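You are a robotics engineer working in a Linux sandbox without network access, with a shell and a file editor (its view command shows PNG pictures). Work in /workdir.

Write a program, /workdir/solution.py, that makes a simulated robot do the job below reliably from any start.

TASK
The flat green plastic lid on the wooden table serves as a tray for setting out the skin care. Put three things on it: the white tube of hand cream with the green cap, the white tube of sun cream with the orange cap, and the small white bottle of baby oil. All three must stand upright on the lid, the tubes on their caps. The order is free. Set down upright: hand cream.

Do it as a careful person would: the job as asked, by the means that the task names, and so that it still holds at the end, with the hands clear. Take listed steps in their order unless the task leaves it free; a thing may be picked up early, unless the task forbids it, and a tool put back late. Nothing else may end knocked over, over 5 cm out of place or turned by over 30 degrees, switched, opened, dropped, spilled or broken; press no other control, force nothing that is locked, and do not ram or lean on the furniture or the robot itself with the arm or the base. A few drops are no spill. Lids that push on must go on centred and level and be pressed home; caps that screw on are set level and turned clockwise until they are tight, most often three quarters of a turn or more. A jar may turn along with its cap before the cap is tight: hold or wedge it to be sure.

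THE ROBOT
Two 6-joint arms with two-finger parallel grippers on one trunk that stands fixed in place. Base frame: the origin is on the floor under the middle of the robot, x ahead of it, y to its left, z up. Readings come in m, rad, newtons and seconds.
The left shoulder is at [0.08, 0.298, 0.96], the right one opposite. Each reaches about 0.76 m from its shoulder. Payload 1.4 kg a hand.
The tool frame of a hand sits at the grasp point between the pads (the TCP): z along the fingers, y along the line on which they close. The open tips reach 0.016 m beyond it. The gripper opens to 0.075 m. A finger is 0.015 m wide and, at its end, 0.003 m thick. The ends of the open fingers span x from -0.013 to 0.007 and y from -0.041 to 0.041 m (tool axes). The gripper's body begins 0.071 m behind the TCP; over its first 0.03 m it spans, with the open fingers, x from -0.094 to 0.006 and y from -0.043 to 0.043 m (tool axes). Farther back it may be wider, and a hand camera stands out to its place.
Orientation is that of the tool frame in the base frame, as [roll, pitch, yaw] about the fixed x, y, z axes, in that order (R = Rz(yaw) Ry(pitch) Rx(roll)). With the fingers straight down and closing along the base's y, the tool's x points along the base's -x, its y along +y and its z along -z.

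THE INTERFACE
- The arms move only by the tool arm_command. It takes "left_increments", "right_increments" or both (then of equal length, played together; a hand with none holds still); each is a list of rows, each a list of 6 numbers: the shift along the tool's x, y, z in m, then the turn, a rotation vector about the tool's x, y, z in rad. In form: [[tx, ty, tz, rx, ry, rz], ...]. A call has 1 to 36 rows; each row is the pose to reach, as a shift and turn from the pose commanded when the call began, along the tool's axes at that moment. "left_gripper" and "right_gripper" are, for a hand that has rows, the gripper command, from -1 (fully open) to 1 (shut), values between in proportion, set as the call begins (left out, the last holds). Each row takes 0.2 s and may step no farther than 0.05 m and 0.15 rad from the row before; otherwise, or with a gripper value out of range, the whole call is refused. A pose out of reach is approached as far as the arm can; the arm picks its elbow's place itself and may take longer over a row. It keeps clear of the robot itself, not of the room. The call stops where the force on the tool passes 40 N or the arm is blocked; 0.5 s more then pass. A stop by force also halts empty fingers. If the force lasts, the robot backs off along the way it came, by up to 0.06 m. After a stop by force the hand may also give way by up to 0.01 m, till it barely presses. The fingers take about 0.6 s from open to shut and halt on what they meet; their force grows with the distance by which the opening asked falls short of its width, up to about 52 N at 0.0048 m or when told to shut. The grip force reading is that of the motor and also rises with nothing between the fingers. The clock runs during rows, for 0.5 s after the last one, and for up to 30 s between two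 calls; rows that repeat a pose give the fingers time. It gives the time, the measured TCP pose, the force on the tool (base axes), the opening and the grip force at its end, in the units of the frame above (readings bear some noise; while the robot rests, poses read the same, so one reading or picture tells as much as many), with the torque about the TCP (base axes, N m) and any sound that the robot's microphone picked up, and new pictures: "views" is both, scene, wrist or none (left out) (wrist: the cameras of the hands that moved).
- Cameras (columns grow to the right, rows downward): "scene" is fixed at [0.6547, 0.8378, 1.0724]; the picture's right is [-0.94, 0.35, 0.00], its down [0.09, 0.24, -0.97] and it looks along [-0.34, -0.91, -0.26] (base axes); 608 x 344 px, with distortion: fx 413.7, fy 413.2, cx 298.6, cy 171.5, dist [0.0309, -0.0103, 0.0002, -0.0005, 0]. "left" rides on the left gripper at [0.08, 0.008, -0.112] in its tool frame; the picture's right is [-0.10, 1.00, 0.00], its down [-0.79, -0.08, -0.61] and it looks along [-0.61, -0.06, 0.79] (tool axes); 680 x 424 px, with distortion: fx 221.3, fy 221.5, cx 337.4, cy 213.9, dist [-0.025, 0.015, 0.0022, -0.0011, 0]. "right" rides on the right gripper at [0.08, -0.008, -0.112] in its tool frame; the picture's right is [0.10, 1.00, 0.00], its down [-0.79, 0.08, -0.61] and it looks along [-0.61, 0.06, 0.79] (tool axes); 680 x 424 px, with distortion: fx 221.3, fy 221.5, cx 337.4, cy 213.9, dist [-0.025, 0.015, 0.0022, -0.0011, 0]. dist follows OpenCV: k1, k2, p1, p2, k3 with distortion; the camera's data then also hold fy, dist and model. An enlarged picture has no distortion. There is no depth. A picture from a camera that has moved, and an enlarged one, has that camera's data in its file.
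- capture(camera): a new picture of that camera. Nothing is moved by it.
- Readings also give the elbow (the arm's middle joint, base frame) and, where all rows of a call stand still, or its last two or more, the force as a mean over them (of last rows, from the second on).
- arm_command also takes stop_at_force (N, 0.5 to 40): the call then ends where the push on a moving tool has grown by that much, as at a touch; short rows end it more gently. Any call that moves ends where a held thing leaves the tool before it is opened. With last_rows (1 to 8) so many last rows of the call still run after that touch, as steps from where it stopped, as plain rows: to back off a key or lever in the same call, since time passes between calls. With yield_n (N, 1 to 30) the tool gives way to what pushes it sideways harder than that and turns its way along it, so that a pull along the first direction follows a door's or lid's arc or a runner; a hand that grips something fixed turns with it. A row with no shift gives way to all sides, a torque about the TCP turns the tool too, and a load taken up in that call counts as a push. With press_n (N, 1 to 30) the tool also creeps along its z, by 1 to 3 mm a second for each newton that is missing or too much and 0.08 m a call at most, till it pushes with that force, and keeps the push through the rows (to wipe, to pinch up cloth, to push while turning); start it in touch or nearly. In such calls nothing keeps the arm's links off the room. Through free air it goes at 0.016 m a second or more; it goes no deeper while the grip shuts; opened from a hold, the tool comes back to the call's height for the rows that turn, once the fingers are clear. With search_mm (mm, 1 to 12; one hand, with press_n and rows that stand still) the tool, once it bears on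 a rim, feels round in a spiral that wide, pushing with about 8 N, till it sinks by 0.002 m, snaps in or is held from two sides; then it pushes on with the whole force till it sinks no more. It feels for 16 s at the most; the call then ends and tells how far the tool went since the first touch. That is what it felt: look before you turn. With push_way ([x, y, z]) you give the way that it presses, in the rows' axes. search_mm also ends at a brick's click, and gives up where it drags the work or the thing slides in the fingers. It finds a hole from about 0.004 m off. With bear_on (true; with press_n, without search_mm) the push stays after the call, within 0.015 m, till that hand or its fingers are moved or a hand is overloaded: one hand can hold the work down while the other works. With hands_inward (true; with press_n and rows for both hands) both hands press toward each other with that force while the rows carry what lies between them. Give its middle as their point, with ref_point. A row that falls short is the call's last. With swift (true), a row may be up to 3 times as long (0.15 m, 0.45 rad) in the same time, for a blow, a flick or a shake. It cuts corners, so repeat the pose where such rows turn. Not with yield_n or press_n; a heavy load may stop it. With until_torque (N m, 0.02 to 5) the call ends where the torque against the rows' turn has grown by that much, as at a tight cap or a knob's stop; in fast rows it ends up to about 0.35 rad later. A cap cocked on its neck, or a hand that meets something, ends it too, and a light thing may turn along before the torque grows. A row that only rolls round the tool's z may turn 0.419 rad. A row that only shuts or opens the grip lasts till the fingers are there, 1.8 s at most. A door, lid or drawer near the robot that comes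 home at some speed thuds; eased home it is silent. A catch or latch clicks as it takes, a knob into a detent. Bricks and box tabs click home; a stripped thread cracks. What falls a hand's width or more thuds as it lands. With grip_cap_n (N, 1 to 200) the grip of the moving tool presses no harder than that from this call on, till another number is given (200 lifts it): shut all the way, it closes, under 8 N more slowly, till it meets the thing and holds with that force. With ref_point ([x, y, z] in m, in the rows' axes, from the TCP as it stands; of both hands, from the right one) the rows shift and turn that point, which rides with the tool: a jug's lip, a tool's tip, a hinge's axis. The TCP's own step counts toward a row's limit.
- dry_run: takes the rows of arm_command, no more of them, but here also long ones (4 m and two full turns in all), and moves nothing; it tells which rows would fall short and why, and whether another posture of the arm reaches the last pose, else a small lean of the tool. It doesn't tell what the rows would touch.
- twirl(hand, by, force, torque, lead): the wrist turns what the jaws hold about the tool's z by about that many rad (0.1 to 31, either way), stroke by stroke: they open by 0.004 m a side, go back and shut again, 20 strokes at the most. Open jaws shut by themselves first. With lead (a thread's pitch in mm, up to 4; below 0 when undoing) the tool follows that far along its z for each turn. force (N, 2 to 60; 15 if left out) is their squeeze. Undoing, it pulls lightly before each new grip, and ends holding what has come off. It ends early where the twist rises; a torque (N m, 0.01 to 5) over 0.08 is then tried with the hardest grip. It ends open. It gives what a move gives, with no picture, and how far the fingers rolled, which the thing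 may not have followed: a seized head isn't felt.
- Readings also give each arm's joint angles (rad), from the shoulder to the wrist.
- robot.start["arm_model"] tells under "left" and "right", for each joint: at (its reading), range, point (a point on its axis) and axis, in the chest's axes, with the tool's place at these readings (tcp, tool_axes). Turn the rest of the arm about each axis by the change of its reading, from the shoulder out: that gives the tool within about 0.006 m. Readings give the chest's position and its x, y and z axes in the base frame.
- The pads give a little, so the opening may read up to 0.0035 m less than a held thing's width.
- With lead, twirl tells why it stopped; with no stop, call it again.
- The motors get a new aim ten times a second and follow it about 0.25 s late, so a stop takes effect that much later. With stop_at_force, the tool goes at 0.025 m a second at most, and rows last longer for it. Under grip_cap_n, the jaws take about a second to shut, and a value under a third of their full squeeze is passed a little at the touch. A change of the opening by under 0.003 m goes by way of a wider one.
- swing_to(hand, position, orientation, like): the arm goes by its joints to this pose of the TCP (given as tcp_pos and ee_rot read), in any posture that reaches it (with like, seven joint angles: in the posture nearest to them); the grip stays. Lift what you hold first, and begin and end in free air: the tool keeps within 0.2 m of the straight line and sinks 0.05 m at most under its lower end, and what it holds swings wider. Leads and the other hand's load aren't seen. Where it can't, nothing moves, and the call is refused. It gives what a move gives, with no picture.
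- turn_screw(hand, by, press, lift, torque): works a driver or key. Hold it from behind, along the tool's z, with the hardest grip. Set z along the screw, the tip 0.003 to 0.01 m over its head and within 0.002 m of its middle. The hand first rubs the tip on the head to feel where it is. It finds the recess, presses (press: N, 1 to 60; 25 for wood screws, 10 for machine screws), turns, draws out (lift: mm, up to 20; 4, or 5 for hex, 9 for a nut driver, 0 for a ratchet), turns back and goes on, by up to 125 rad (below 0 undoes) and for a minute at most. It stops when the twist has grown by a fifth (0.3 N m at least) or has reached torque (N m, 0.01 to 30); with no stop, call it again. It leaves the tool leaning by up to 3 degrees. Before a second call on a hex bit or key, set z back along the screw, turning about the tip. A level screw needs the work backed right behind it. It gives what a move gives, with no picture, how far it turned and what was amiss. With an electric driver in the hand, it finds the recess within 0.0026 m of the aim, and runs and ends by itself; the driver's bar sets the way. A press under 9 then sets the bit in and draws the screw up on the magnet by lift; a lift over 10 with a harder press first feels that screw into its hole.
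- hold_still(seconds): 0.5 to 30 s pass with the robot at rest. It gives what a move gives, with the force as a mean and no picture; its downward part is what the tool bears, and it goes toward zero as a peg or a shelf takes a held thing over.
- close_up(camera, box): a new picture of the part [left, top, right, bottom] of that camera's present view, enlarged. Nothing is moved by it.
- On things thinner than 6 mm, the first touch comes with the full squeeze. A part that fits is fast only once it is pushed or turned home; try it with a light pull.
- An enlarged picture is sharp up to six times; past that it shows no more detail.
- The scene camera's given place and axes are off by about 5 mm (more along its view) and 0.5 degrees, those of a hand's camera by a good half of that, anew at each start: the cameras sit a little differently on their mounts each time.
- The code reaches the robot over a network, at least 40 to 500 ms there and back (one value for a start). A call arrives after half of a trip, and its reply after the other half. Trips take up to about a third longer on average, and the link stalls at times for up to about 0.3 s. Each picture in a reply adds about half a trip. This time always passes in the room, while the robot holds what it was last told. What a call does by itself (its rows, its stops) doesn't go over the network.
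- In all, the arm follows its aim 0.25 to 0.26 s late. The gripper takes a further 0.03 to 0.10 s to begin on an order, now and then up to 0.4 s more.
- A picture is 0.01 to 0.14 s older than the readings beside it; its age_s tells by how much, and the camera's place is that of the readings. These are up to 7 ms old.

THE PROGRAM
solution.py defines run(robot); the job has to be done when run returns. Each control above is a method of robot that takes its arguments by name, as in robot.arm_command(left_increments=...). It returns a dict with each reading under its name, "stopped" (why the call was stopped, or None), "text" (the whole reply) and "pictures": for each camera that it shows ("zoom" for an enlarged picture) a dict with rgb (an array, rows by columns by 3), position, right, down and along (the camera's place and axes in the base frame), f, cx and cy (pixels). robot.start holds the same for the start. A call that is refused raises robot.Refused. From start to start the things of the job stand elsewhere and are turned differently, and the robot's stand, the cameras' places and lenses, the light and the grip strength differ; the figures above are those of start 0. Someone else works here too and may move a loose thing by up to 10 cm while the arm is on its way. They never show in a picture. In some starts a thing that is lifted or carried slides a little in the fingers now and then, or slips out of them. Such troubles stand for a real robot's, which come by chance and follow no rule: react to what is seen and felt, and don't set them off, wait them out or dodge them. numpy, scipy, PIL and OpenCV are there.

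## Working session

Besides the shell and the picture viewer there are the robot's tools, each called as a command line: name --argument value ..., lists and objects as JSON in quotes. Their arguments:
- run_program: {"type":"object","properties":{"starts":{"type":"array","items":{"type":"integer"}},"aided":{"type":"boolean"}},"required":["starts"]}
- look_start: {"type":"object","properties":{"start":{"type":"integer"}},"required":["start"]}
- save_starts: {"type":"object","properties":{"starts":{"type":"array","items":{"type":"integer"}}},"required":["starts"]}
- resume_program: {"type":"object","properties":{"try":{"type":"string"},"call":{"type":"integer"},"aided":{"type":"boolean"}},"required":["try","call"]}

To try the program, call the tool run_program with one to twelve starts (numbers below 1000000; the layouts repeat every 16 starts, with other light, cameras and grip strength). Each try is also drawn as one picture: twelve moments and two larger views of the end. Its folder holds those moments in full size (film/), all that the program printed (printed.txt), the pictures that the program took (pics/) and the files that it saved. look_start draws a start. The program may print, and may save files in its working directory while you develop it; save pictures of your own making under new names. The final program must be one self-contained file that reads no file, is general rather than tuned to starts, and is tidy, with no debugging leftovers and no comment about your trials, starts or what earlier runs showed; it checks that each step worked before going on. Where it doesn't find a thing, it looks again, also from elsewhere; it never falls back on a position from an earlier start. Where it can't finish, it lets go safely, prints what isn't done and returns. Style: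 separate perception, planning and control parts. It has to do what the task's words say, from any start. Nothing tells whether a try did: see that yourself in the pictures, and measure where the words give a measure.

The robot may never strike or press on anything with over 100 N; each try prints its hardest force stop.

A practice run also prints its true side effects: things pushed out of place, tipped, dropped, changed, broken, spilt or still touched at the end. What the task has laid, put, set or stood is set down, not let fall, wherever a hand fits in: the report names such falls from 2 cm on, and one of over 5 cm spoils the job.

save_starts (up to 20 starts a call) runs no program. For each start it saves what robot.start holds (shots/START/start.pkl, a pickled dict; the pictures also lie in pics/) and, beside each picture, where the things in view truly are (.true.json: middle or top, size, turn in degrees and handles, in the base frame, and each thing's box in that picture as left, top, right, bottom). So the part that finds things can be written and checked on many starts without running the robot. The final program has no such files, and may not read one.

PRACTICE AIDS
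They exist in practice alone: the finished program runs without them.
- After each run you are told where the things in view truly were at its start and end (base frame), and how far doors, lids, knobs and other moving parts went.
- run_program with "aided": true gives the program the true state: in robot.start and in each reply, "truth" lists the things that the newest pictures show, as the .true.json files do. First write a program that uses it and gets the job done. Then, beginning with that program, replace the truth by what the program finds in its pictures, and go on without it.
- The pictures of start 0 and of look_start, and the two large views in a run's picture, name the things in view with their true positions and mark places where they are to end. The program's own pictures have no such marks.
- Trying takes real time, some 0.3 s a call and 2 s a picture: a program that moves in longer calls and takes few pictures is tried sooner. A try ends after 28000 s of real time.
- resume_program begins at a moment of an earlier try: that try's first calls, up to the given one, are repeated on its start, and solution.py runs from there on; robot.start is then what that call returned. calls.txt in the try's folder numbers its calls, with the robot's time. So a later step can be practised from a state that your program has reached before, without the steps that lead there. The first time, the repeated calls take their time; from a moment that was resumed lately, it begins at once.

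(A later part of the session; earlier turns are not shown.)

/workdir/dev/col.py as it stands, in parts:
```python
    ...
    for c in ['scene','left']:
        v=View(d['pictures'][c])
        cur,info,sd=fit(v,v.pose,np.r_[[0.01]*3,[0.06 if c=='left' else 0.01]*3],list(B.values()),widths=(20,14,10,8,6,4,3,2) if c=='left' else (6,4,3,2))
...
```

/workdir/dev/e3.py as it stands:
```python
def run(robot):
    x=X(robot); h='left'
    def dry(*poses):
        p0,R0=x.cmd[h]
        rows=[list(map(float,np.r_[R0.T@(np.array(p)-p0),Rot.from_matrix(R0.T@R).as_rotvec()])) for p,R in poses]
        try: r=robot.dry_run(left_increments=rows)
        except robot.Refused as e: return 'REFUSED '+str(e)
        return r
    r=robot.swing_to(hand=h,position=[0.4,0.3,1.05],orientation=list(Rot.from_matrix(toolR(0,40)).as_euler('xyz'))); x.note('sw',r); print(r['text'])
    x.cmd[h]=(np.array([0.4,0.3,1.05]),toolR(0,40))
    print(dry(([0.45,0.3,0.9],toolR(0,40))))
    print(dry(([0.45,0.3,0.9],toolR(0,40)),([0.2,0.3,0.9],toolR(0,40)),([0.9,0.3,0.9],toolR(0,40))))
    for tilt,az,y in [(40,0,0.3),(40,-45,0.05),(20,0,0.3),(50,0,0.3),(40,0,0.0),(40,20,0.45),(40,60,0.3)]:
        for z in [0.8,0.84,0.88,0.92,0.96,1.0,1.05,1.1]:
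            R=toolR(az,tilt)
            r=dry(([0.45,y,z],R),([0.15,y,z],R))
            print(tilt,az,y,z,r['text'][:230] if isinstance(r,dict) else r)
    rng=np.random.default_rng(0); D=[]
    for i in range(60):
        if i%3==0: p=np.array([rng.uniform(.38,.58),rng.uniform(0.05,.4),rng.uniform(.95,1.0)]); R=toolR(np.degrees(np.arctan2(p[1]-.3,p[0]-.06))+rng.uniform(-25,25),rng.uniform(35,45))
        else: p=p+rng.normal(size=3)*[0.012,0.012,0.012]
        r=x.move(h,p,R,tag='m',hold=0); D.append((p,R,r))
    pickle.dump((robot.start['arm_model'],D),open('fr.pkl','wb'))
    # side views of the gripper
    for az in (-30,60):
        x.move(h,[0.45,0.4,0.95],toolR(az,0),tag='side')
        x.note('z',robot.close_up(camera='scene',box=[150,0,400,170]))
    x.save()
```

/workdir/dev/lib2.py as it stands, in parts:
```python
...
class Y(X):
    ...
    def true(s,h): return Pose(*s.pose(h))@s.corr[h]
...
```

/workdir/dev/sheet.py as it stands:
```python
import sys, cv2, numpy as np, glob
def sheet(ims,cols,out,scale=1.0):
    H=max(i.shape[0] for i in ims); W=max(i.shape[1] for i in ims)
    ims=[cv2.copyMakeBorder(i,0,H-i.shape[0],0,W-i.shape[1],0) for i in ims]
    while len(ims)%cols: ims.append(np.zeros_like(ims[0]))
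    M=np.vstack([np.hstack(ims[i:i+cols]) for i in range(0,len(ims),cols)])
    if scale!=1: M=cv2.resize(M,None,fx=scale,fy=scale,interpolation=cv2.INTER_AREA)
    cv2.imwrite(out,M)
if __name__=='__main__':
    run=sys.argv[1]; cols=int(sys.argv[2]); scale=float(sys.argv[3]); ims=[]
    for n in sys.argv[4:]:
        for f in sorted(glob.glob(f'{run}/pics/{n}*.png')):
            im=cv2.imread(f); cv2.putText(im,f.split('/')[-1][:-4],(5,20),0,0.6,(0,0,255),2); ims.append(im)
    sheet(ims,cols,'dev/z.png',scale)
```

View /workdir/dev/z.png

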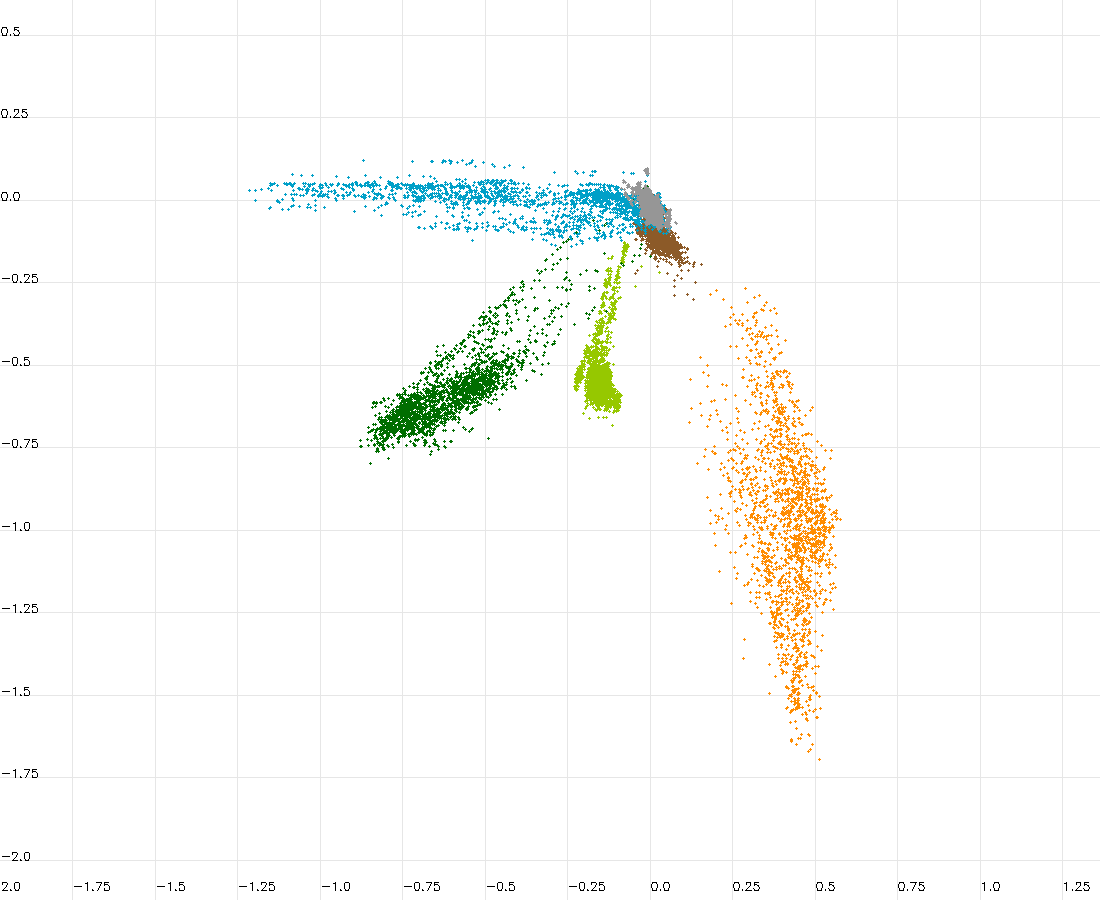

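```bash
cd /workdir; mkdir -p src
cat > src/1_models.py <<'E'
"""Stand the hand cream, the sun cream and the baby oil upright on the green lid (the tray).

Perception fits the outlines of known shapes to the pictures. The tray's outline tells where a
hand's camera truly is, which corrects the arm's soft joints. Planning picks the thing, arm,
grasp and spot that leave the most room. Control looks again before and after every step.
"""
from dataclasses import dataclass

import cv2
import numpy as np
from scipy.spatial.transform import Rotation

# ======================================================================================
# Geometry and models (metres and radians)
# ======================================================================================

UP = np.array([0.0, 0.0, 1.0])
DEG = np.pi / 180
TABLE_Z = 0.752                         # height of the table top
TRAY_HALF = np.array([0.1215, 0.1695])
TRAY_THICK = 0.013
TALLEST = 0.14 + TRAY_THICK             # top of a tube that stands on the tray
FULL_GAP = 0.075


def unit(v):
    return v / np.maximum(np.linalg.norm(v, axis=-1, keepdims=True), 1e-12)


def turn(rotvec):
    return Rotation.from_rotvec(rotvec).as_matrix()


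def turn_of(matrix):
    return Rotation.from_matrix(matrix).as_rotvec()


def wrap(angle, period=2 * np.pi):
    return (angle + period / 2) % period - period / 2


def heading(v):
    return np.arctan2(v[..., 1], v[..., 0])


def level_way(angle):
    return np.array([np.cos(angle), np.sin(angle), 0.0])


def ramp(x, low, high):
    return np.clip((x - low) / (high - low), 0, 1)


class Pose:
    """A place p and axes R. `a @ b` chains two poses or carries points out of the frame a."""

    def __init__(self, p=(0, 0, 0), R=np.eye(3)):
        self.p, self.R = np.array(p, float), np.array(R, float)

    def __matmul__(self, other):
        if isinstance(other, Pose):
            return Pose(self.R @ other.p + self.p, self.R @ other.R)
        return np.asarray(other) @ self.R.T + self.p

    def inv(self):
        return Pose(-self.R.T @ self.p, self.R.T)

    def shifted(self, shift):
        return Pose(self.p + shift, self.R)

    def nudged(self, step):
        """Shifted by step[:3] and turned about its own origin by step[3:]."""
        return Pose(self.p + step[:3], turn(step[3:]) @ self.R)

    def minus(self, other):
        return np.r_[self.p - other.p, turn_of(self.R @ other.R.T)]

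    @property
    def lean(self):
        return np.arccos(np.clip(self.R[2, 2], -1, 1))


def standing(xy, yaw=0.0, z=TABLE_Z):
    return Pose([xy[0], xy[1], z], turn(UP * yaw))


def tool_axes(azimuth, tilt):
    """Fingers tilted from straight down toward the azimuth, closing along a level line."""
    z = np.sin(tilt) * level_way(azimuth) - np.cos(tilt) * UP
    y = level_way(azimuth + np.pi / 2)
    return np.c_[np.cross(y, z), y, z]


class Shape:
    """A surface given as a stack of rings of points."""

    def __init__(self, rings):
        self.rings = rings
        rise = unit(np.diff(rings, axis=0))
        along = np.concatenate([rise[:1], rise[:-1] + rise[1:], rise[-1:]])
        self.normals = unit(np.cross(np.roll(rings, -1, 1) - np.roll(rings, 1, 1), along))

    def rim(self, eye):
        """Points, with their normals, where sight lines from the eye graze the surface."""
        facing = (self.normals * unit(eye - self.rings)).sum(-1)
        both = np.concatenate([self.rings, self.normals], -1)
        found = []
        for f, g, a, b in ((facing[:-1], facing[1:], both[:-1], both[1:]),
                           (facing, np.roll(facing, 1, 1), both, np.roll(both, 1, 1))):
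            flips = f * g < 0
            share = (f[flips] / (f[flips] - g[flips]))[:, None]
            found.append(a[flips] * (1 - share) + b[flips] * share)
        found = np.concatenate(found)
        return found[:, :3], unit(found[:, 3:])


@dataclass(eq=False)
class Thing:
    """One of the three things. Its frame is under its foot: z up its axis, x along its width."""
    name: str
    colour: str             # of the cap or label that tells it from the others
    z: np.ndarray           # heights of its oval sections,
    wide: np.ndarray        # their half widths
    deep: np.ndarray        # and half depths
    band: tuple             # heights between which it is coloured all round

    def __post_init__(self):
        t = np.arange(48) * 2 * np.pi / 48
        self.shape = Shape(np.stack([np.outer(self.wide, np.cos(t)), np.outer(self.deep, np.sin(t)),
                                     np.outer(self.z, np.ones(48))], -1))
        self.height = self.z[-1]
        self.is_tube = self.wide[-1] > 2 * self.deep[-1]
        in_band = (self.z >= self.band[0]) & (self.z <= self.band[1])
        self.band_points = self.shape.rings[in_band, ::2].reshape(-1, 3)
        self.skin = self.shape.rings[2::5, ::6].reshape(-1, 3)

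    def distance(self, points):
        """About how far points, given in the thing's frame, lie outside it."""
        z = np.clip(points[..., 2], 0, self.height)
        wide = np.interp(z, self.z[3:], self.wide[3:])
        deep = np.interp(z, self.z[3:], self.deep[3:])
        radial = np.hypot(np.maximum(np.abs(points[..., 0]) - (wide - deep), 0), points[..., 1]) - deep
        beyond = np.abs(points[..., 2] - z)
        return np.where(beyond > 0, np.hypot(np.maximum(radial, 0), beyond), radial)


def make_tube(name, colour):
    z = np.r_[0, 0.0001, 0.0015, np.linspace(0.004, 0.137, 39), 0.1395, 0.14, 0.14001]
    flat = ramp(z, 0.033, 0.133)
    flat = flat * flat * (3 - 2 * flat)
    radius = np.interp(z, [0, 0.0001, 0.0015, 0.022, 0.025], [0.016, 0.018, 0.0192, 0.0192, 0.02])
    wide, deep = radius + 0.011 * flat, radius - 0.0192 * flat
    wide[-2:], deep[-2:] = (0.0305, 0.03), (0.0005, 0.0001)
    return Thing(name, colour, z, wide, deep, (0.005, 0.02))


def make_bottle(name, colour):
    heights, radii = np.array([
        [0, 0.1, 1.5, 5, 88, 93, 98, 108, 112, 117.5, 118, 134.5, 136, 136.01],
        [16, 19.5, 22.3, 24, 24, 23, 20.5, 13.5, 11.6, 11.6, 13.7, 13.7, 12.2, 9]]) / 1000
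    z = np.unique(np.r_[heights, np.arange(0.0083, 0.134, 0.0035)])
    radius = np.interp(z, heights, radii)
    return Thing(name, colour, z, radius, radius, (0.015, 0.023))


def make_tray():
    corner, edge, outward = 0.04, [], []
    centres = (TRAY_HALF - corner) * [(1, 1), (-1, 1), (-1, -1), (1, -1)]
    for k, (centre, following) in enumerate(zip(centres, np.roll(centres, -1, 0))):
        arc = [level_way(a)[:2] for a in (np.linspace(0, 1, 10) + k) * np.pi / 2]
        side = np.linspace(centre, following, int(np.linalg.norm(following - centre) / 0.006))[1:-1]
        edge += [centre + corner * n for n in arc] + list(side + corner * arc[-1])
        outward += arc + [arc[-1]] * len(side)
    edge, outward = np.array(edge), np.array(outward)
    section = np.array([(4, 0), (0.5, 0), (0, 1), (0, 8), (1.5, 11.5), (5, 13), (12, 13)]) / 1000
    return Shape(np.array([np.c_[edge - inset * outward, np.full(len(edge), z)] for inset, z in section]))


THINGS = (make_tube("hand cream", "green"), make_tube("sun cream", "orange"), make_bottle("baby oil", "teal"))
TRAY = make_tray()

# Sections of a finger in the tool frame: z, least x, greatest x, thickness.
FINGER = np.array([(16, -9, 4, 2), (0, -17, 6, 7), (-16, -24, 6, 12), (-34, -42, 6, 19),
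                   (-46, -62, 6, 25), (-55, -94, 6, 29), (-68, -94, 6, 33)]) / 1000
CAMERA_BODY = np.array([0.088, 0.0, -0.12])


def finger_rings(side, gap):
    return np.array([[(x, side * (gap / 2 + y), z) for x, y in ((x0, 0), (x1, 0), (x1, thick), (x0, thick))]
                     for z, x0, x1, thick in FINGER])


def palm_rings():
    return np.array([[(x, y, z) for x, y in ((-0.094, -half), (x1, -half), (x1, half), (-0.094, half))]
                     for z, x1, half in ((-0.063, 0.008, 0.05), (-0.095, 0.008, 0.05), (-0.24, -0.01, 0.03))])


def hand_balls(gap):
    """The hand with its camera as balls in the tool frame: centres and radii."""
    fingers = np.concatenate([finger_rings(side, gap) for side in (-1, 1)])
    points = np.concatenate([fingers, (fingers + np.roll(fingers, 1, 1)) / 2]).reshape(-1, 3)
    palm = [(x, y, -0.063) for x in np.linspace(-0.094, 0.006, 6) for y in np.linspace(-0.045, 0.045, 7)]
    stalk = np.linspace([0.0, 0.0, -0.122], CAMERA_BODY, 6)
    wrist = [(-0.043, 0, z) for z in (-0.11, -0.15, -0.19, -0.24)]
    radii = np.r_[np.zeros(len(points) + len(palm)), np.full(5, 0.01), 0.022, np.full(4, 0.045)]
    return np.concatenate([points, palm, stalk, wrist]), radii


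class Scene:
    """What is known: the tray's pose and those of the things that have been seen at rest."""

    def __init__(self):
        self.tray = None
        self.poses = {}

    def inset(self, points):
        """How far points lie inside the tray's edge, seen from above."""
        return (TRAY_HALF - np.abs(self.tray.inv() @ points)[..., :2]).min(-1)

    def floor(self, points, margin=0.0):
        """The height of what lies under the points: tray or table."""
        return TABLE_Z + TRAY_THICK * (self.inset(points) > -margin)

    def others(self, thing):
        return [(other, pose) for other, pose in self.poses.items() if other is not thing]

    def stands_on_tray(self, thing):
        pose = self.poses.get(thing)
        return pose is not None and pose.lean < 10 * DEG and self.inset(pose.p) > 0.035


E
cat > src/2_perception.py <<'E'
# ======================================================================================
# Perception
# ======================================================================================

# Hue (degrees in the plane of log R/G and log B/G), its half width and the least saturation.
COLOURS = {"teal": (181, 19, 0.16), "green": (221, 20, 0.25), "tray": (254, 15, 0.2), "orange": (298, 24, 0.33)}
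FIXED = 1e-5


def spread(xy, z, tilt, yaw):
    """How far a pose may be off: standard deviations of its shift and turn."""
    return np.array([xy, xy, z, tilt, tilt, yaw])


def sample(image, pixels):
    flat = pixels.reshape(len(pixels), -1, 2).astype(np.float32)
    values = cv2.remap(image, flat[..., 0], flat[..., 1], cv2.INTER_LINEAR, borderMode=cv2.BORDER_REPLICATE)
    return values.reshape(pixels.shape[:-1] + image.shape[2:])


class View:
    """An undistorted picture with its colour maps; `pose` is the best guess of the camera's."""

    def __init__(self, picture):
        rgb = np.ascontiguousarray(picture["rgb"])
        self.f, self.centre = picture["f"], np.array([picture["cx"], picture["cy"]])
        self.size = rgb.shape[1::-1]
        axes = np.c_[picture["right"], picture["down"], picture["along"]]
        self.pose = Pose(picture["position"], turn(turn_of(axes)))
        lens = np.array([[self.f, 0, picture["cx"]], [0, picture.get("fy", self.f), picture["cy"]], [0, 0, 1]])
        ideal = lens.copy()
        ideal[1, 1] = self.f
        source = cv2.initUndistortRectifyMap(lens, np.array(picture.get("dist", np.zeros(5))), None, ideal,
                                             self.size, cv2.CV_32FC2)[0]
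        rgb = cv2.remap(rgb, source, None, cv2.INTER_CUBIC, borderMode=cv2.BORDER_REPLICATE)
        self.hidden = ((source < 2) | (source > np.array(self.size) - 3)).any(-1).astype(np.uint8)
        self.hidden[[0, -1]] = self.hidden[:, [0, -1]] = 1

        self.rgb = cv2.GaussianBlur(rgb.astype(np.float32), (0, 0), 0.7)
        red, green, blue = cv2.split(self.rgb)
        self.tone = cv2.merge([(red + green + blue) / 3, 3 * (red - green), 3 * (blue - green)])
        u, v = np.log((red + 10) / (green + 10)), np.log((blue + 10) / (green + 10))
        hue, saturation = np.arctan2(v, u) / DEG, np.hypot(u, v)
        self.colour = {name: (ramp(np.abs(wrap(hue - middle, 360)), half + 4, half - 4)
                              * ramp(saturation, 0.75 * least, 1.25 * least)).astype(np.float32)
                       for name, (middle, half, least) in COLOURS.items()}

    def project(self, points):
        local = self.pose.inv() @ points
        return self.centre + self.f * local[..., :2] / np.maximum(local[..., 2:], 0.005)

    def on_level(self, pixels, z):
        """Where the sight lines of pixels meet the level z; far away if they never do."""
        rays = np.c_[(pixels - self.centre) / self.f, np.ones(len(pixels))] @ self.pose.R.T
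        return self.pose.p + rays * (z - self.pose.p[2]) / np.minimum(rays[:, 2:], -1e-3)

    def silhouette(self, rings, grow=0):
        mask = np.zeros(self.size[::-1], np.uint8)
        pixels = (np.clip(self.project(rings), -4000, 4000) * 8).astype(np.int32)
        ahead = (self.pose.inv() @ rings)[..., 2] > 0.005
        for i in range(len(rings) - 1):
            slab = pixels[i:i + 2][ahead[i:i + 2]]
            if len(slab) > 2:
                cv2.fillConvexPoly(mask, cv2.convexHull(slab), 1, shift=3)
        return cv2.dilate(mask, np.ones((2 * grow + 1,) * 2)) if grow else mask

    def hidden_by(self, placed, behind=None):
        """The mask of what can't be seen: `hidden`, and those placed things that are the nearer."""
        limit = np.inf if behind is None else np.linalg.norm((behind.p - self.pose.p)[:2])
        mask = self.hidden.copy()
        for thing, pose in placed:
            if np.linalg.norm((pose.p - self.pose.p)[:2]) < limit:
                mask |= self.silhouette(pose @ thing.shape.rings[::3, ::4], grow=3)
        return mask


def outline(view, shape, pose):
    """The shape's outline, evenly thinned: its points (own frame), pixels and outward directions."""
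    points, normals = shape.rim(pose.inv() @ view.pose.p)
    pixels = view.project(pose @ points)
    _, keep = np.unique(np.floor(pixels / 3) @ [1, 1e5], return_index=True)
    keep = keep[(view.pose.inv() @ pose @ points[keep])[:, 2] > 0.03]
    return points[keep], pixels[keep], unit((normals[keep] @ pose.R.T @ view.pose.R)[:, :2])


def edge_strength(inside, outside, brightness, of_tray):
    """Contrast between two tones; the tray's edge counts only by its loss of green."""
    step = (outside - inside) / (brightness + 10)
    if of_tray:
        return 0.8 * np.maximum(step[..., 1] + step[..., 2], 0)
    return np.linalg.norm(step, axis=-1)


def find_edges(view, pixels, outward, width, of_tray):
    """For each outline pixel: the offset of the likeliest edge across it, and a weight."""
    steps = np.arange(-2 * width - 3, 2 * width + 3.01, 0.5)
    lines = pixels[:, None] + steps[:, None] * outward[:, None]
    sideways = outward[:, None, ::-1] * [1, -1]
    tone = sum(sample(view.tone, lines + k * sideways) for k in (-1.5, 0, 1.5)) / 3
    strength = edge_strength(tone[:, :-4], tone[:, 4:], tone[..., :1].mean(1), of_tray)
    steps = steps[3:-3]
    before, here, after = strength[:, :-2], strength[:, 1:-1], strength[:, 2:]
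    weight = ((here >= before) & (here > after)) * here ** 2 / (here ** 2 + 0.12 ** 2)
    likely = weight * (here / (here.max(1, keepdims=True) + 1e-6)) ** 0.3 / (1 + (steps / width) ** 2)
    best = np.arange(len(pixels)), likely.argmax(1)
    peak = 0.25 * (before - after)[best] / np.minimum((before + after - 2 * here)[best], -1e-6)
    return steps[best[1]] + np.clip(peak, -0.5, 0.5), weight[best]


@dataclass
class Body:
    """A shape to be fitted: its expected pose, how far that may be off, and what hides it."""
    shape: Shape
    pose: Pose
    spread: np.ndarray
    hidden: np.ndarray
    support: float = 0.0    # after the fit: share of its visible outline that lies on an edge,
    seen: float = 0.0       # and share of its outline that is visible


def fit_outlines(view, bodies, camera_spread=np.full(6, FIXED), expected=None, widths=(5, 3, 2, 1.5, 1.5)):
    """Moves the bodies and the view's camera until the outlines lie on the picture's edges."""
    movers = [view] + bodies
    priors = [expected or view.pose] + [body.pose for body in bodies]
    scale = np.concatenate([camera_spread] + [body.spread for body in bodies])
    for width in widths:
        rows, offsets, weights = [np.zeros((0, len(scale)))], [[]], [[]]
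        for k, body in enumerate(bodies, 1):
            points, pixels, outward = outline(view, body.shape, body.pose)
            visible = sample(body.hidden, pixels) == 0 if len(points) else np.zeros(1, bool)
            body.support, body.seen = 0.0, visible.mean()
            if visible.sum() < 5:
                continue
            points, outward = body.pose @ points[visible], outward[visible]
            offset, weight = find_edges(view, pixels[visible], outward, width, body.shape is TRAY)
            body.support = (weight * ramp(np.abs(offset), 2.5, 1.0)).mean()
            local = view.pose.inv() @ points
            pull = np.c_[outward, -(outward * local[:, :2]).sum(1) / local[:, 2]] * view.f / local[:, 2:]
            pull = pull @ view.pose.R.T
            row = np.zeros((len(points), len(scale)))
            row[:, :6] = -np.c_[pull, np.cross(points - view.pose.p, pull)]
            row[:, 6 * k:6 * k + 6] = np.c_[pull, np.cross(points - body.pose.p, pull)]
            rows.append(row), offsets.append(offset), weights.append(weight)
        rows, offsets, weights = np.vstack(rows) * scale, np.concatenate(offsets), np.concatenate(weights)
        drift = np.concatenate([mover.pose.minus(prior) for mover, prior in zip(movers, priors)]) / scale
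        step = np.zeros(len(scale))
        for _ in range(4):
            robust = weights / (1 + ((offsets - rows @ step) / (0.7 * width)) ** 2) ** 2 / (1 + 0.5 * width) ** 2
            step = np.linalg.solve(rows.T @ (rows * robust[:, None]) + np.eye(len(scale)),
                                   rows.T @ (robust * offsets) - drift)
        for mover, nudge in zip(movers, (step * scale).reshape(-1, 6)):
            mover.pose = mover.pose.nudged(nudge)


def grid(*ranges):
    """All combinations of (reach, step) ranges about zero, one to a row."""
    axes = [np.arange(-round(reach / step), round(reach / step) + 1) * step for reach, step in ranges]
    return np.stack(np.meshgrid(*axes, indexing="ij"), -1).reshape(-1, len(axes))


def tray_match(view, hidden, pixels, outward):
    """How well sets of outline pixels have the tray's colour just inside and not just outside."""
    green = view.colour["tray"]
    step = sum(sample(green, pixels - k * outward) - sample(green, pixels + k * outward) for k in (2, 5)) / 2
    return (step * (sample(hidden, pixels) == 0)).mean(-1)


def search_tray(view, hidden):
    """A rough pose of the tray anywhere on the table, from the view laid flat."""
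    cell, span = 0.008, 0.24
    cells = grid((0.52, cell), (0.88, cell)).reshape(131, 221, 2) + [0.6, 0.0]
    points = np.dstack([cells, np.full(cells.shape[:2], TABLE_Z + TRAY_THICK)])
    pixels = view.project(points)
    evidence = (2 * sample(view.colour["tray"], pixels) - 1) * (sample(hidden, pixels) == 0)
    patch = grid((span, cell), (span, cell))
    best = (0.25 * 4 * TRAY_HALF.prod() / cell ** 2, None)
    for yaw in np.arange(-90, 90, 4) * DEG:
        outside = (np.abs(patch @ turn(UP * yaw)[:2, :2]) - TRAY_HALF).max(1)
        kernel = np.where(outside < 0, 1.0, -1.0 * (outside < 0.024)).reshape(61, 61)
        score = cv2.filter2D(evidence.astype(np.float32), -1, kernel, borderType=cv2.BORDER_CONSTANT)
        if score.max() > best[0]:
            best = (score.max(), standing(cells[np.unravel_index(score.argmax(), score.shape)], yaw))
    return best[1]


def aim_at_tray(view, tray, hidden, doubt):
    """Turns the view's camera, by up to thrice the doubt, so that the tray roughly matches."""
    points, _, outward = outline(view, TRAY, tray)
    if len(points) < 10:
        return
    turns = grid(*[(3 * doubt, step * DEG) for step in (0.75, 0.75, 2.0)])
    local = (view.pose.inv() @ tray @ points[::3]) @ turn(turns)
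    pixels = view.centre + view.f * local[..., :2] / np.maximum(local[..., 2:], 0.005)
    score = tray_match(view, hidden, pixels, outward[::3]) - 0.004 * ((turns / doubt) ** 2).sum(1)
    view.pose = view.pose @ Pose(R=turn(turns[score.argmax()]))


def locate_camera(view, scene, camera_spread, placed):
    """Fits the view's camera to the tray, or else the tray anew. Tells whether the tray is seen."""
    expected = view.pose
    hidden = view.hidden_by(placed)
    widths = (10, 7, 5, 3, 2, 1.5, 1.5)
    anchored, best = expected, 0.0
    if scene.tray is not None:
        aim_at_tray(view, scene.tray, hidden, camera_spread[3])
        tray = Body(TRAY, scene.tray, np.full(6, FIXED), hidden)
        fit_outlines(view, [tray], camera_spread, expected, widths)
        likely = np.linalg.norm(view.pose.minus(expected) / camera_spread) < 4.5
        if likely and tray.seen > 0.12 and tray.support > 0.45:
            anchored, best = view.pose, tray.support
    if best < 0.7:
        view.pose = expected
        guess = search_tray(view, hidden)
        if guess is not None:
            tray = Body(TRAY, guess, spread(0.03, FIXED, FIXED, 8 * DEG), hidden)
            fit_outlines(view, [tray], camera_spread, expected, (14,) + widths)
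            if tray.seen > 0.3 and tray.support > max(0.5, best + 0.15):
                scene.tray = tray.pose
                return True
    view.pose = anchored
    return best > 0


def band_colour(view, thing, pose, shifts, hidden):
    """The share of the thing's coloured band that shows that colour, for each shift of its pose."""
    points = thing.band_points
    facing = (unit(points * [1, 1, 0]) * unit(pose.inv() @ view.pose.p - points)).sum(1)
    pixels = view.project(pose @ points[facing >= 0.5 * facing.max()] + shifts[:, None])
    visible = sample(hidden, pixels) == 0
    return (sample(view.colour[thing.colour], pixels) * visible).sum(1) / (visible.sum(1) + 2)


def crimp_colour(view, thing, pose, shifts):
    """The same for the coloured crimp at the top of a tube."""
    crimp = np.linspace([-0.028, 0, thing.height - 0.002], [0.028, 0, thing.height - 0.002], 12)
    return sample(view.colour[thing.colour], view.project(pose @ crimp + shifts[:, None])).mean(1)


def thing_match(view, thing, pose, shifts, hidden):
    """How well the thing, at each shift of the pose, matches by outline and by colour."""
    points, _, outward = outline(view, thing.shape, pose)
    if len(points) < 10:
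        return np.zeros(len(shifts))
    pixels = view.project(pose @ points[::2] + shifts[:, None])
    across = outward[::2] * max(1.5, 0.002 * view.f / np.linalg.norm(pose.p - view.pose.p))
    inside, outside = sample(view.tone, pixels - across), sample(view.tone, pixels + across)
    strength = edge_strength(inside, outside, (inside + outside)[..., :1] / 2, False)
    visible = sample(hidden, pixels) == 0
    score = np.where(visible, strength / (strength + 0.3), 0.25).mean(1)
    score += 0.25 * band_colour(view, thing, pose, shifts, hidden)
    return score + 0.1 * crimp_colour(view, thing, pose, shifts) if thing.is_tube else score


def colour_seeds(view, thing):
    """Places on the table under the largest patches of the thing's colour."""
    patches = ((view.colour[thing.colour] > 0.5) & (view.hidden == 0)).astype(np.uint8)
    _, _, stats, middles = cv2.connectedComponentsWithStats(cv2.morphologyEx(patches, cv2.MORPH_CLOSE, np.ones((3, 3))))
    places = view.on_level(middles[1:], TABLE_Z + 0.022)
    area = stats[1:, cv2.CC_STAT_AREA] * (np.linalg.norm(places - view.pose.p, axis=1) / view.f) ** 2
    plausible = (area > 2e-5) & (np.abs(places[:, 0] - 0.58) < 0.36) & (np.abs(places[:, 1]) < 0.65)
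    return list(places[plausible][np.argsort(-area[plausible])][:3])


def upright_guesses(view, scene, thing, seed, hidden):
    """The best match near the seed for each way that the thing may be turned: (score, pose)."""
    away = level_way(heading(seed - view.pose.p))
    shifts = grid((0.036, 0.003), (0.012, 0.002)) @ [away, np.cross(UP, away)]
    foot = seed + 0.012 * away
    for yaw in np.arange(0, 180, 15) * DEG if thing.is_tube else [0.0]:
        pose = standing(foot, yaw, scene.floor(foot))
        score = thing_match(view, thing, pose, shifts, hidden)
        yield score.max(), pose.shifted(shifts[score.argmax()])


def confirm(view, thing, pose, pose_spread, hidden):
    """Fits the thing from that pose on. Gives (quality, pose); the quality is 0 if it isn't there."""
    body = Body(thing.shape, pose, pose_spread, hidden)
    fit_outlines(view, [body])
    here = np.zeros((1, 3))
    colour = band_colour(view, thing, body.pose, here, hidden)[0]
    if body.seen < 0.5 or body.support < 0.35 or colour < 0.15:
        return 0.0, body.pose
    crimp = crimp_colour(view, thing, body.pose, here)[0] if thing.is_tube else 0.0
    return body.support + 0.25 * colour + 0.1 * crimp - 0.3 * (1 - body.seen), body.pose


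def find_thing(view, scene, thing):
    """The thing's pose in this view, where it was or anywhere else, with a quality; or (0, None)."""
    on_table = spread(0.01, FIXED, FIXED, 10 * DEG if thing.is_tube else FIXED)
    others = scene.others(thing)
    best = (0.0, None)
    if thing in scene.poses:
        known = scene.poses[thing]
        best = confirm(view, thing, known, on_table, view.hidden_by(others, known))
        best = (best[0] + 0.03, best[1]) if best[0] else (0.0, None)
    if best[0] < 0.85:
        guesses = []
        for seed in colour_seeds(view, thing):
            hidden = view.hidden_by(others, Pose(seed))
            guesses += [guess + (hidden,) for guess in upright_guesses(view, scene, thing, seed, hidden)]
        for _, pose, hidden in sorted(guesses, key=lambda guess: -guess[0])[:4]:
            best = max(best, confirm(view, thing, pose, on_table, hidden), key=lambda found: found[0])
    return best


def hide_hand(view, hand, gap):
    for rings in (finger_rings(-1, gap), finger_rings(1, gap), palm_rings()):
        view.hidden |= view.silhouette(hand @ rings, grow=4)


def finger_offset(view, hand, gap):
    """How far, along the tool's y, the open fingers lie from where the camera's data put them."""
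    shifts = grid((0.008, 0.00025))
    score = np.zeros(len(shifts))
    for side in (-1, 1):
        rings = finger_rings(side, gap)[:4]
        for corner, outward in ((0, -side), (2, side)):
            edge = np.concatenate([np.linspace(a, b, 6) for a, b in zip(rings[:-1, corner], rings[1:, corner])])
            inside, outside = (sample(view.tone, view.project(hand @ (edge + (shifts + k)[:, None] * [0, 1, 0])))[..., 0]
                               for k in (-0.0015 * outward, 0.0015 * outward))
            score += ((outside - inside) / (outside + inside + 20)).mean(1)
    return shifts[score.argmax(), 0]


E
cat > dev/load.py <<'E'
import glob, pickle, json, sys, time
for _f in sorted(glob.glob('/workdir/src/*.py')): exec(compile(open(_f).read(),_f,'exec'))
sys.path.insert(0,'/workdir/dev')
from sheet import sheet
np.set_printoptions(precision=1,suppress=True,linewidth=200)
K6=np.r_[[1000]*3,[57.3]*3]
NAMES={'hand cream':'hand cream tube','sun cream':'sun cream tube','baby oil':'baby oil bottle'}
def true_scene(things):
    d={t['name']:t for t in things}; S=Scene()
    if 'green box lid' in d: t=d['green box lid']; S.tray=standing(t['centre'],(t['yaw']+90)*DEG)
    for th in THINGS:
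        t=d.get(NAMES[th.name])
        if t: S.poses[th]=standing(t['centre'],t['yaw']*DEG,t['foot_top_z'][0])
    return S
def shot(s):
    d=pickle.load(open(f'/workdir/shots/{s}/start.pkl','rb')); th=[]
    for c in ['scene','left','right']: th+=json.load(open(f'/workdir/shots/{s}/pics/000_{c}.true.json'))['things']
    return d,true_scene(th)
def rd(r,h): return Pose(r[h+'_tcp_pos'],Rotation.from_euler('xyz',r[h+'_ee_rot']).as_matrix())
def overlay(view,items,k=1,hid=True):
    im=cv2.resize(np.clip(view.rgb[:,:,::-1],0,255).astype(np.uint8),None,fx=k,fy=k,interpolation=cv2.INTER_CUBIC)
    if hid:
        cs,_=cv2.findContours(cv2.resize(view.hidden,None,fx=k,fy=k,interpolation=cv2.INTER_NEAREST),cv2.RETR_LIST,cv2.CHAIN_APPROX_NONE); cv2.drawContours(im,cs,-1,(255,255,0),1)
    for shape,pose in items:
        if pose is None: continue
        P,uv,n=outline(view,shape,pose)
        if len(P)<2: continue
        off,q=find_edges(view,uv,n,1.5,shape is TRAY)
        for a,c,d in zip(uv,off,q):
            if np.abs(a).max()<3000: cv2.circle(im,tuple(int(round((v+0.5)*k-0.5)) for v in a),1,(0,0,255) if abs(c)<1.5 and d>0.3 else (255,0,0),-1)
    return im
E
cat > dev/t2.py <<'E'
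exec(open('/workdir/dev/load.py').read())
ims=[]
for s in range(36):
    d,T=shot(s); S=Scene(); t0=time.time()
    v=View(d['pictures']['scene'])
    ok=locate_camera(v,S,spread(0.006,0.005,0.5*DEG,0.5*DEG),[])
    line=f'{s:2d} tray {ok}'
    if not ok: print(line); continue
    e=S.tray.minus(T.tray)*K6; line+=f' {e[0]:4.0f} {e[1]:4.0f} {e[5]:4.1f} |'
    al=T.tray@S.tray.inv()
    def rep(v):
        global line
        for th in THINGS:
            q,p=find_thing(v,S,th)
            if q: 
                S.poses[th]=p; e=(al@p).minus(T.poses[th])*K6
                line+=f' q{q:.2f} {e[0]:4.0f} {e[1]:4.0f} {wrap(e[5],180)*th.is_tube:4.0f}|'
            else: line+=' '*20+'|'
    rep(v)
    if s in map(int,sys.argv[1:]): ims.append(overlay(v,[(TRAY,S.tray)]+[(t.shape,p) for t,p in S.poses.items()]))
    v=View(d['pictures']['left']); H=rd(d,'left'); fo=finger_offset(v,H,0.075); hide_hand(v,H.shifted(H.R[:,1]*fo),0.075); p0=v.pose
    ok=locate_camera(v,S,spread(0.012,0.012,2.7*DEG,2.7*DEG),list(S.poses.items()))
    line+=f'| fo {fo*1000:4.1f} {ok} {np.linalg.norm(v.pose.minus(p0)[3:])/DEG:.1f}'
    rep(v)
    if s in map(int,sys.argv[1:]): ims.append(overlay(v,[(TRAY,S.tray)]+[(t.shape,p) for t,p in S.poses.items()]))
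    print(line,f'{time.time()-t0:.1f}s')
if ims: sheet(ims,2,'dev/z.png')
E
python3 dev/t2.py 1 5 9
```

```text
Traceback (most recent call last):
  File "/workdir/dev/t2.py", line 6, in <module>
    ok=locate_camera(v,S,spread(0.006,0.005,0.5*DEG,0.5*DEG),[])
  File "/workdir/src/2_perception.py", line 216, in locate_camera
    fit_outlines(view, [tray], camera_spread, expected, (14,) + widths)
    ~~~~~~~~~~~~^^^^^^^^^^^^^^^^^^^^^^^^^^^^^^^^^^^^^^^^^^^^^^^^^^^^^^^
  File "/workdir/src/2_perception.py", line 135, in fit_outlines
    offset, weight = find_edges(view, pixels[visible], outward, width, body.shape is TRAY)
                     ~~~~~~~~~~^^^^^^^^^^^^^^^^^^^^^^^^^^^^^^^^^^^^^^^^^^^^^^^^^^^^^^^^^^^
  File "/workdir/src/2_perception.py", line 100, in find_edges
    strength = edge_strength(tone[:, :-4], tone[:, 4:], tone[..., :1].mean(1), of_tray)
  File "/workdir/src/2_perception.py", line 88, in edge_strength
    step = (outside - inside) / (brightness + 10)
           ~~~~~~~~~~~~~~~~~~~^~~~~~~~~~~~~~~~~~~
ValueError: operands could not be broadcast together with shapes (130,121,3) (130,1) 
```

View /workdir/dev/z.png

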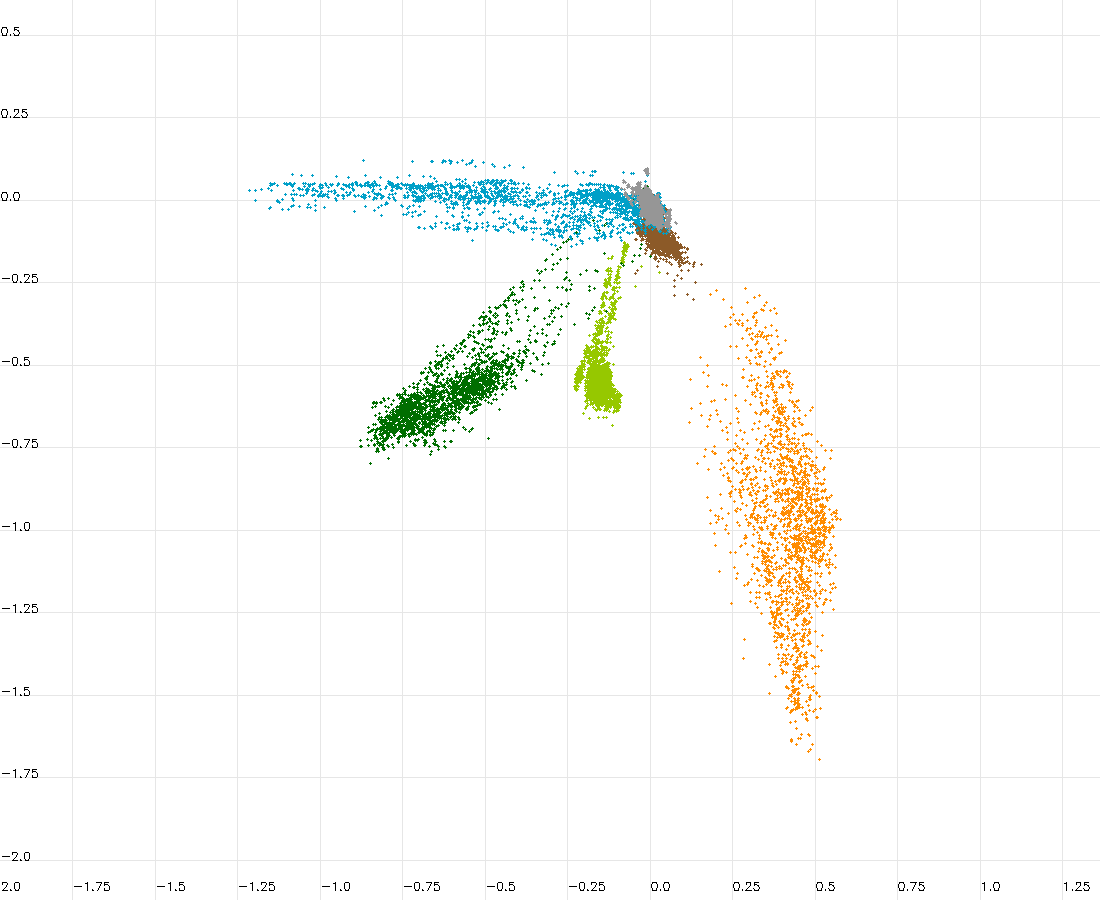

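```bash
cd /workdir; sed -i 's/tone\[..., :1\].mean(1), of_tray/tone[..., :1].mean(1, keepdims=True), of_tray/' src/2_perception.py; python3 dev/t2.py 1 5 9
```

```text
 0 tray True   -6    3 -0.4 | q1.17    1    1   11| q1.11   -1    1   18| q0.96    1   -1   -0|| fo -4.5 True 2.7 q1.01   -3  -12   -2| q1.02   -3   -7    1|                    | 1.1s
 1 tray True   -1    3  0.0 | q0.93    1    1    1| q1.08    0    3    1|                    || fo  0.0 True 0.5 q0.97    1  -11   -2| q1.00    1   -7    6|                    | 0.7s
 2 tray True   -6   11 -0.0 | q1.06    1    1   -0| q1.02    2    0   10| q0.85    1   -1    0|| fo  1.2 True 0.9                    | q1.00    3   -1    3|                    | 0.6s
 3 tray True    3   -6 -0.3 | q0.91    1    1   10| q1.11    0    0   -1| q1.01    0    0    0|| fo  0.8 True 3.4 q1.30    1   -1    1| q1.05    3    4   -1|                    | 0.7s
 4 tray True   -1   -5  0.4 | q0.42  155 -405   61| q0.97    2    3    1| q1.06    2    1   -0|| fo -1.2 True 2.5 q0.50   38  -33   18| q1.15   -1    5    1| q1.00    3    2   -0| 1.0s
 5 tray True   -5  -12  0.1 | q1.16    0    1    0| q1.07    0    1    1| q0.82    3   -8    0|| fo  2.5 True 1.3 q1.16   -0    1   -0| q1.00    4    2    8| q0.96    5    4    0| 0.8s
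 6 tray True   -3    2  0.1 | q0.99    2    2   -0| q1.22    2    1    1| q1.08   -0   -0   -0|| fo -0.2 True 4.0 q1.20    2   -5   -0|                    | q0.87    4    5   -0| 0.9s
 7 tray True  -17   -9  0.6 | q1.18    1   -0    0| q0.46   87 -314   71| q1.04    3   -6   -0|| fo  5.2 True 3.1 q1.20    2    0    0| q0.96    3    5    6|                    | 1.4s
 8 tray True    5   -7 -0.3 | q1.10    0   -2   -8| q1.01    4  -13   14|                    || fo  2.8 True 1.3 q1.11   -4   -2   -0| q1.05   -2    1   -5| q0.31    0   27   -0| 1.4s
 9 tray True    2    7  0.2 | q0.45   55 -361   30| q0.95    0   -1   -1|                    || fo -2.8 True 3.0 q1.18    0    4   -3|                    |                    | 1.4s
10 tray True   -2    6 -0.2 | q1.07   -0    4   -2| q0.80    0    2    9|                    || fo -1.5 True 1.5 q1.04    1    1   -4|                    | q0.79    3   -1    0| 1.0s
11 tray True    4   -3  0.3 | q1.01    0    2    3| q0.73    0    0    0| q0.98   -0    1   -0|| fo -1.2 True 2.9 q1.03    4  -22   -4|                    |                    | 1.4s
12 tray True   -1   -8  0.1 | q1.15    2   -1   -1| q1.03    2    0   -4| q0.93    2  -10   -0|| fo  2.0 True 1.4 q1.05    2   -0    2| q1.15    1    1   -1|                    | 1.1s
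13 tray True   -6    3 -0.5 | q1.13    0    0    2| q0.38   30 -290  -86|                    || fo  2.8 True 2.4 q1.09    0  -21    2|                    | q0.83   -0  -18    0| 1.1s
14 tray True  -10   -7 -0.4 | q1.19    2    3    2| q1.08    1    2   -0| q1.03    1    1    0|| fo  1.5 True 4.7 q1.19   -3    3   -1| q1.00   -2    1   -7| q0.78   -5    1    0| 0.9s
15 tray True    2   13  0.6 |                    | q1.19    0    2   -6| q0.93    1    1   -0|| fo  0.5 True 3.6 q0.87    1   -7    6| q0.98    1   -5    2|                    | 0.7s
16 tray True   -1    3 -0.0 |                    | q1.20    3   -1    7| q1.04    1   -2   -0|| fo  1.8 True 3.2 q1.21   -2    2    0| q1.22   -2    6   -1|                    | 1.3s
17 tray True   -4   -5  0.0 | q1.12   -0    0    3| q1.27   -0    0   -1| q1.00    0    1   -0|| fo -0.8 True 0.2 q1.25    0    7   -0|                    | q0.69    1    2   -0| 1.5s
18 tray True    2   -8 -0.2 | q1.02   -1    5    2| q0.55 -182  213   -9| q0.99    1    1    0|| fo  1.2 True 1.2                    |                    |                    | 1.1s
19 tray True    5   -6 -0.2 | q1.12    1   -1    0| q1.12    0   -1    3| q0.92    3  -11    0|| fo  2.0 True 2.9 q1.19    1   -4    1| q1.04    2    1   -1|                    | 0.7s
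20 tray True  -18  -12  0.3 | q1.27    3   -1    1| q1.00    2   -1   11|                    || fo -0.2 True 3.0                    | q0.94    2   18    4|                    | 1.3s
21 tray True   -4    5  0.3 | q1.17    1   -1   -2| q1.06    1    0    1|                    || fo  0.2 True 0.5 q1.18    2   -2    1|                    | q0.97    6   -1    0| 1.2s
22 tray True    0    7  0.2 | q1.25    2    1    1| q1.20    2    0    1| q1.03    1    0   -0|| fo -1.8 True 3.4 q1.12    3  -12   -1| q1.24    2   -8    0| q0.76    2    0   -0| 1.0s
23 tray True    8   13  0.1 | q1.14    0   -3    1| q1.03    0   -1   -1|                    || fo  0.5 True 2.7 q1.08    0   -6    1|                    |                    | 1.2s
24 tray True   -3    3 -0.0 | q1.05    0   -3  -14| q0.93    0    1    0| q0.97    0    0   -0|| fo -1.0 True 0.2 q1.24    2    4   -0| q1.01    3   -1  -10| q0.78    1   -1   -0| 0.9s
25 tray True    2   -9  0.1 | q1.07    2    1   -9| q0.83    3    1   -4| q0.83    2  -12    0|| fo  0.2 True 2.4 q1.17   -4    9   -9| q1.22   -2    7    0|                    | 0.7s
26 tray True    9   -6 -0.4 | q1.04    1   -0   -1| q1.12    2   -2    9|                    || fo -2.3 True 1.2 q1.08    1   -1   -1| q1.07    1   -0    2| q0.86    1    1    0| 0.7s
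27 tray True   -7   -4 -0.3 | q1.02    1    2   -1| q0.76    0    1    1| q0.93    0    0   -0|| fo -2.5 True 2.7 q1.07    2  -13   -3|                    |                    | 0.9s
28 tray True   -3   -0 -0.2 |                    | q1.14   -0   -0    3| q0.92    1    1   -0|| fo  2.8 True 1.5 q0.86    2   -2   -7|                    |                    | 0.7s
29 tray True    4   -6  0.0 | q1.19    0   -1   -1| q0.97    1   -0   -4|                    || fo -0.5 True 2.4                    |                    | q0.89    0  -13    0| 1.1s
30 tray True    3    5  0.1 | q1.13    1   -0   -3| q1.07    1    0   -2| q1.00    0   -0    0|| fo -0.2 True 5.2 q1.02   13   32   10|                    |                    | 1.0s
31 tray True   -1   13 -0.2 | q0.73   -1    5   20|                    | q0.90   -0    0   -0|| fo -0.8 True 2.4 q0.83    2  -16   11|                    |                    | 1.2s
32 tray True   -1   -1 -0.2 | q1.18    0    2   -3| q1.11   -0    4    4| q0.93    1    1   -0|| fo  3.3 True 3.3 q1.08   -3   -2    0| q1.22   -2   -1   -1|                    | 0.8s
33 tray True    6    3 -0.1 | q0.93    0    3    3| q1.26    0   -1    0| q1.02   -0   -1   -0|| fo  1.2 True 0.3 q1.09   -2   -1    1|                    | q0.76   -3   -0   -0| 1.1s
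34 tray True    3   -1  0.1 | q1.04   -1    5    5| q0.44 -160  258   -2| q1.01    0   -0    0|| fo -0.5 True 2.5                    | q1.05   -0  -16   -7|                    | 1.4s
35 tray True   -0    4  0.1 |                    | q1.10   -0   -3   -3| q1.01    0   -1    0|| fo -1.5 True 2.8 q1.22    6   -1    1| q1.00    2    2   -0|                    | 1.1s
```

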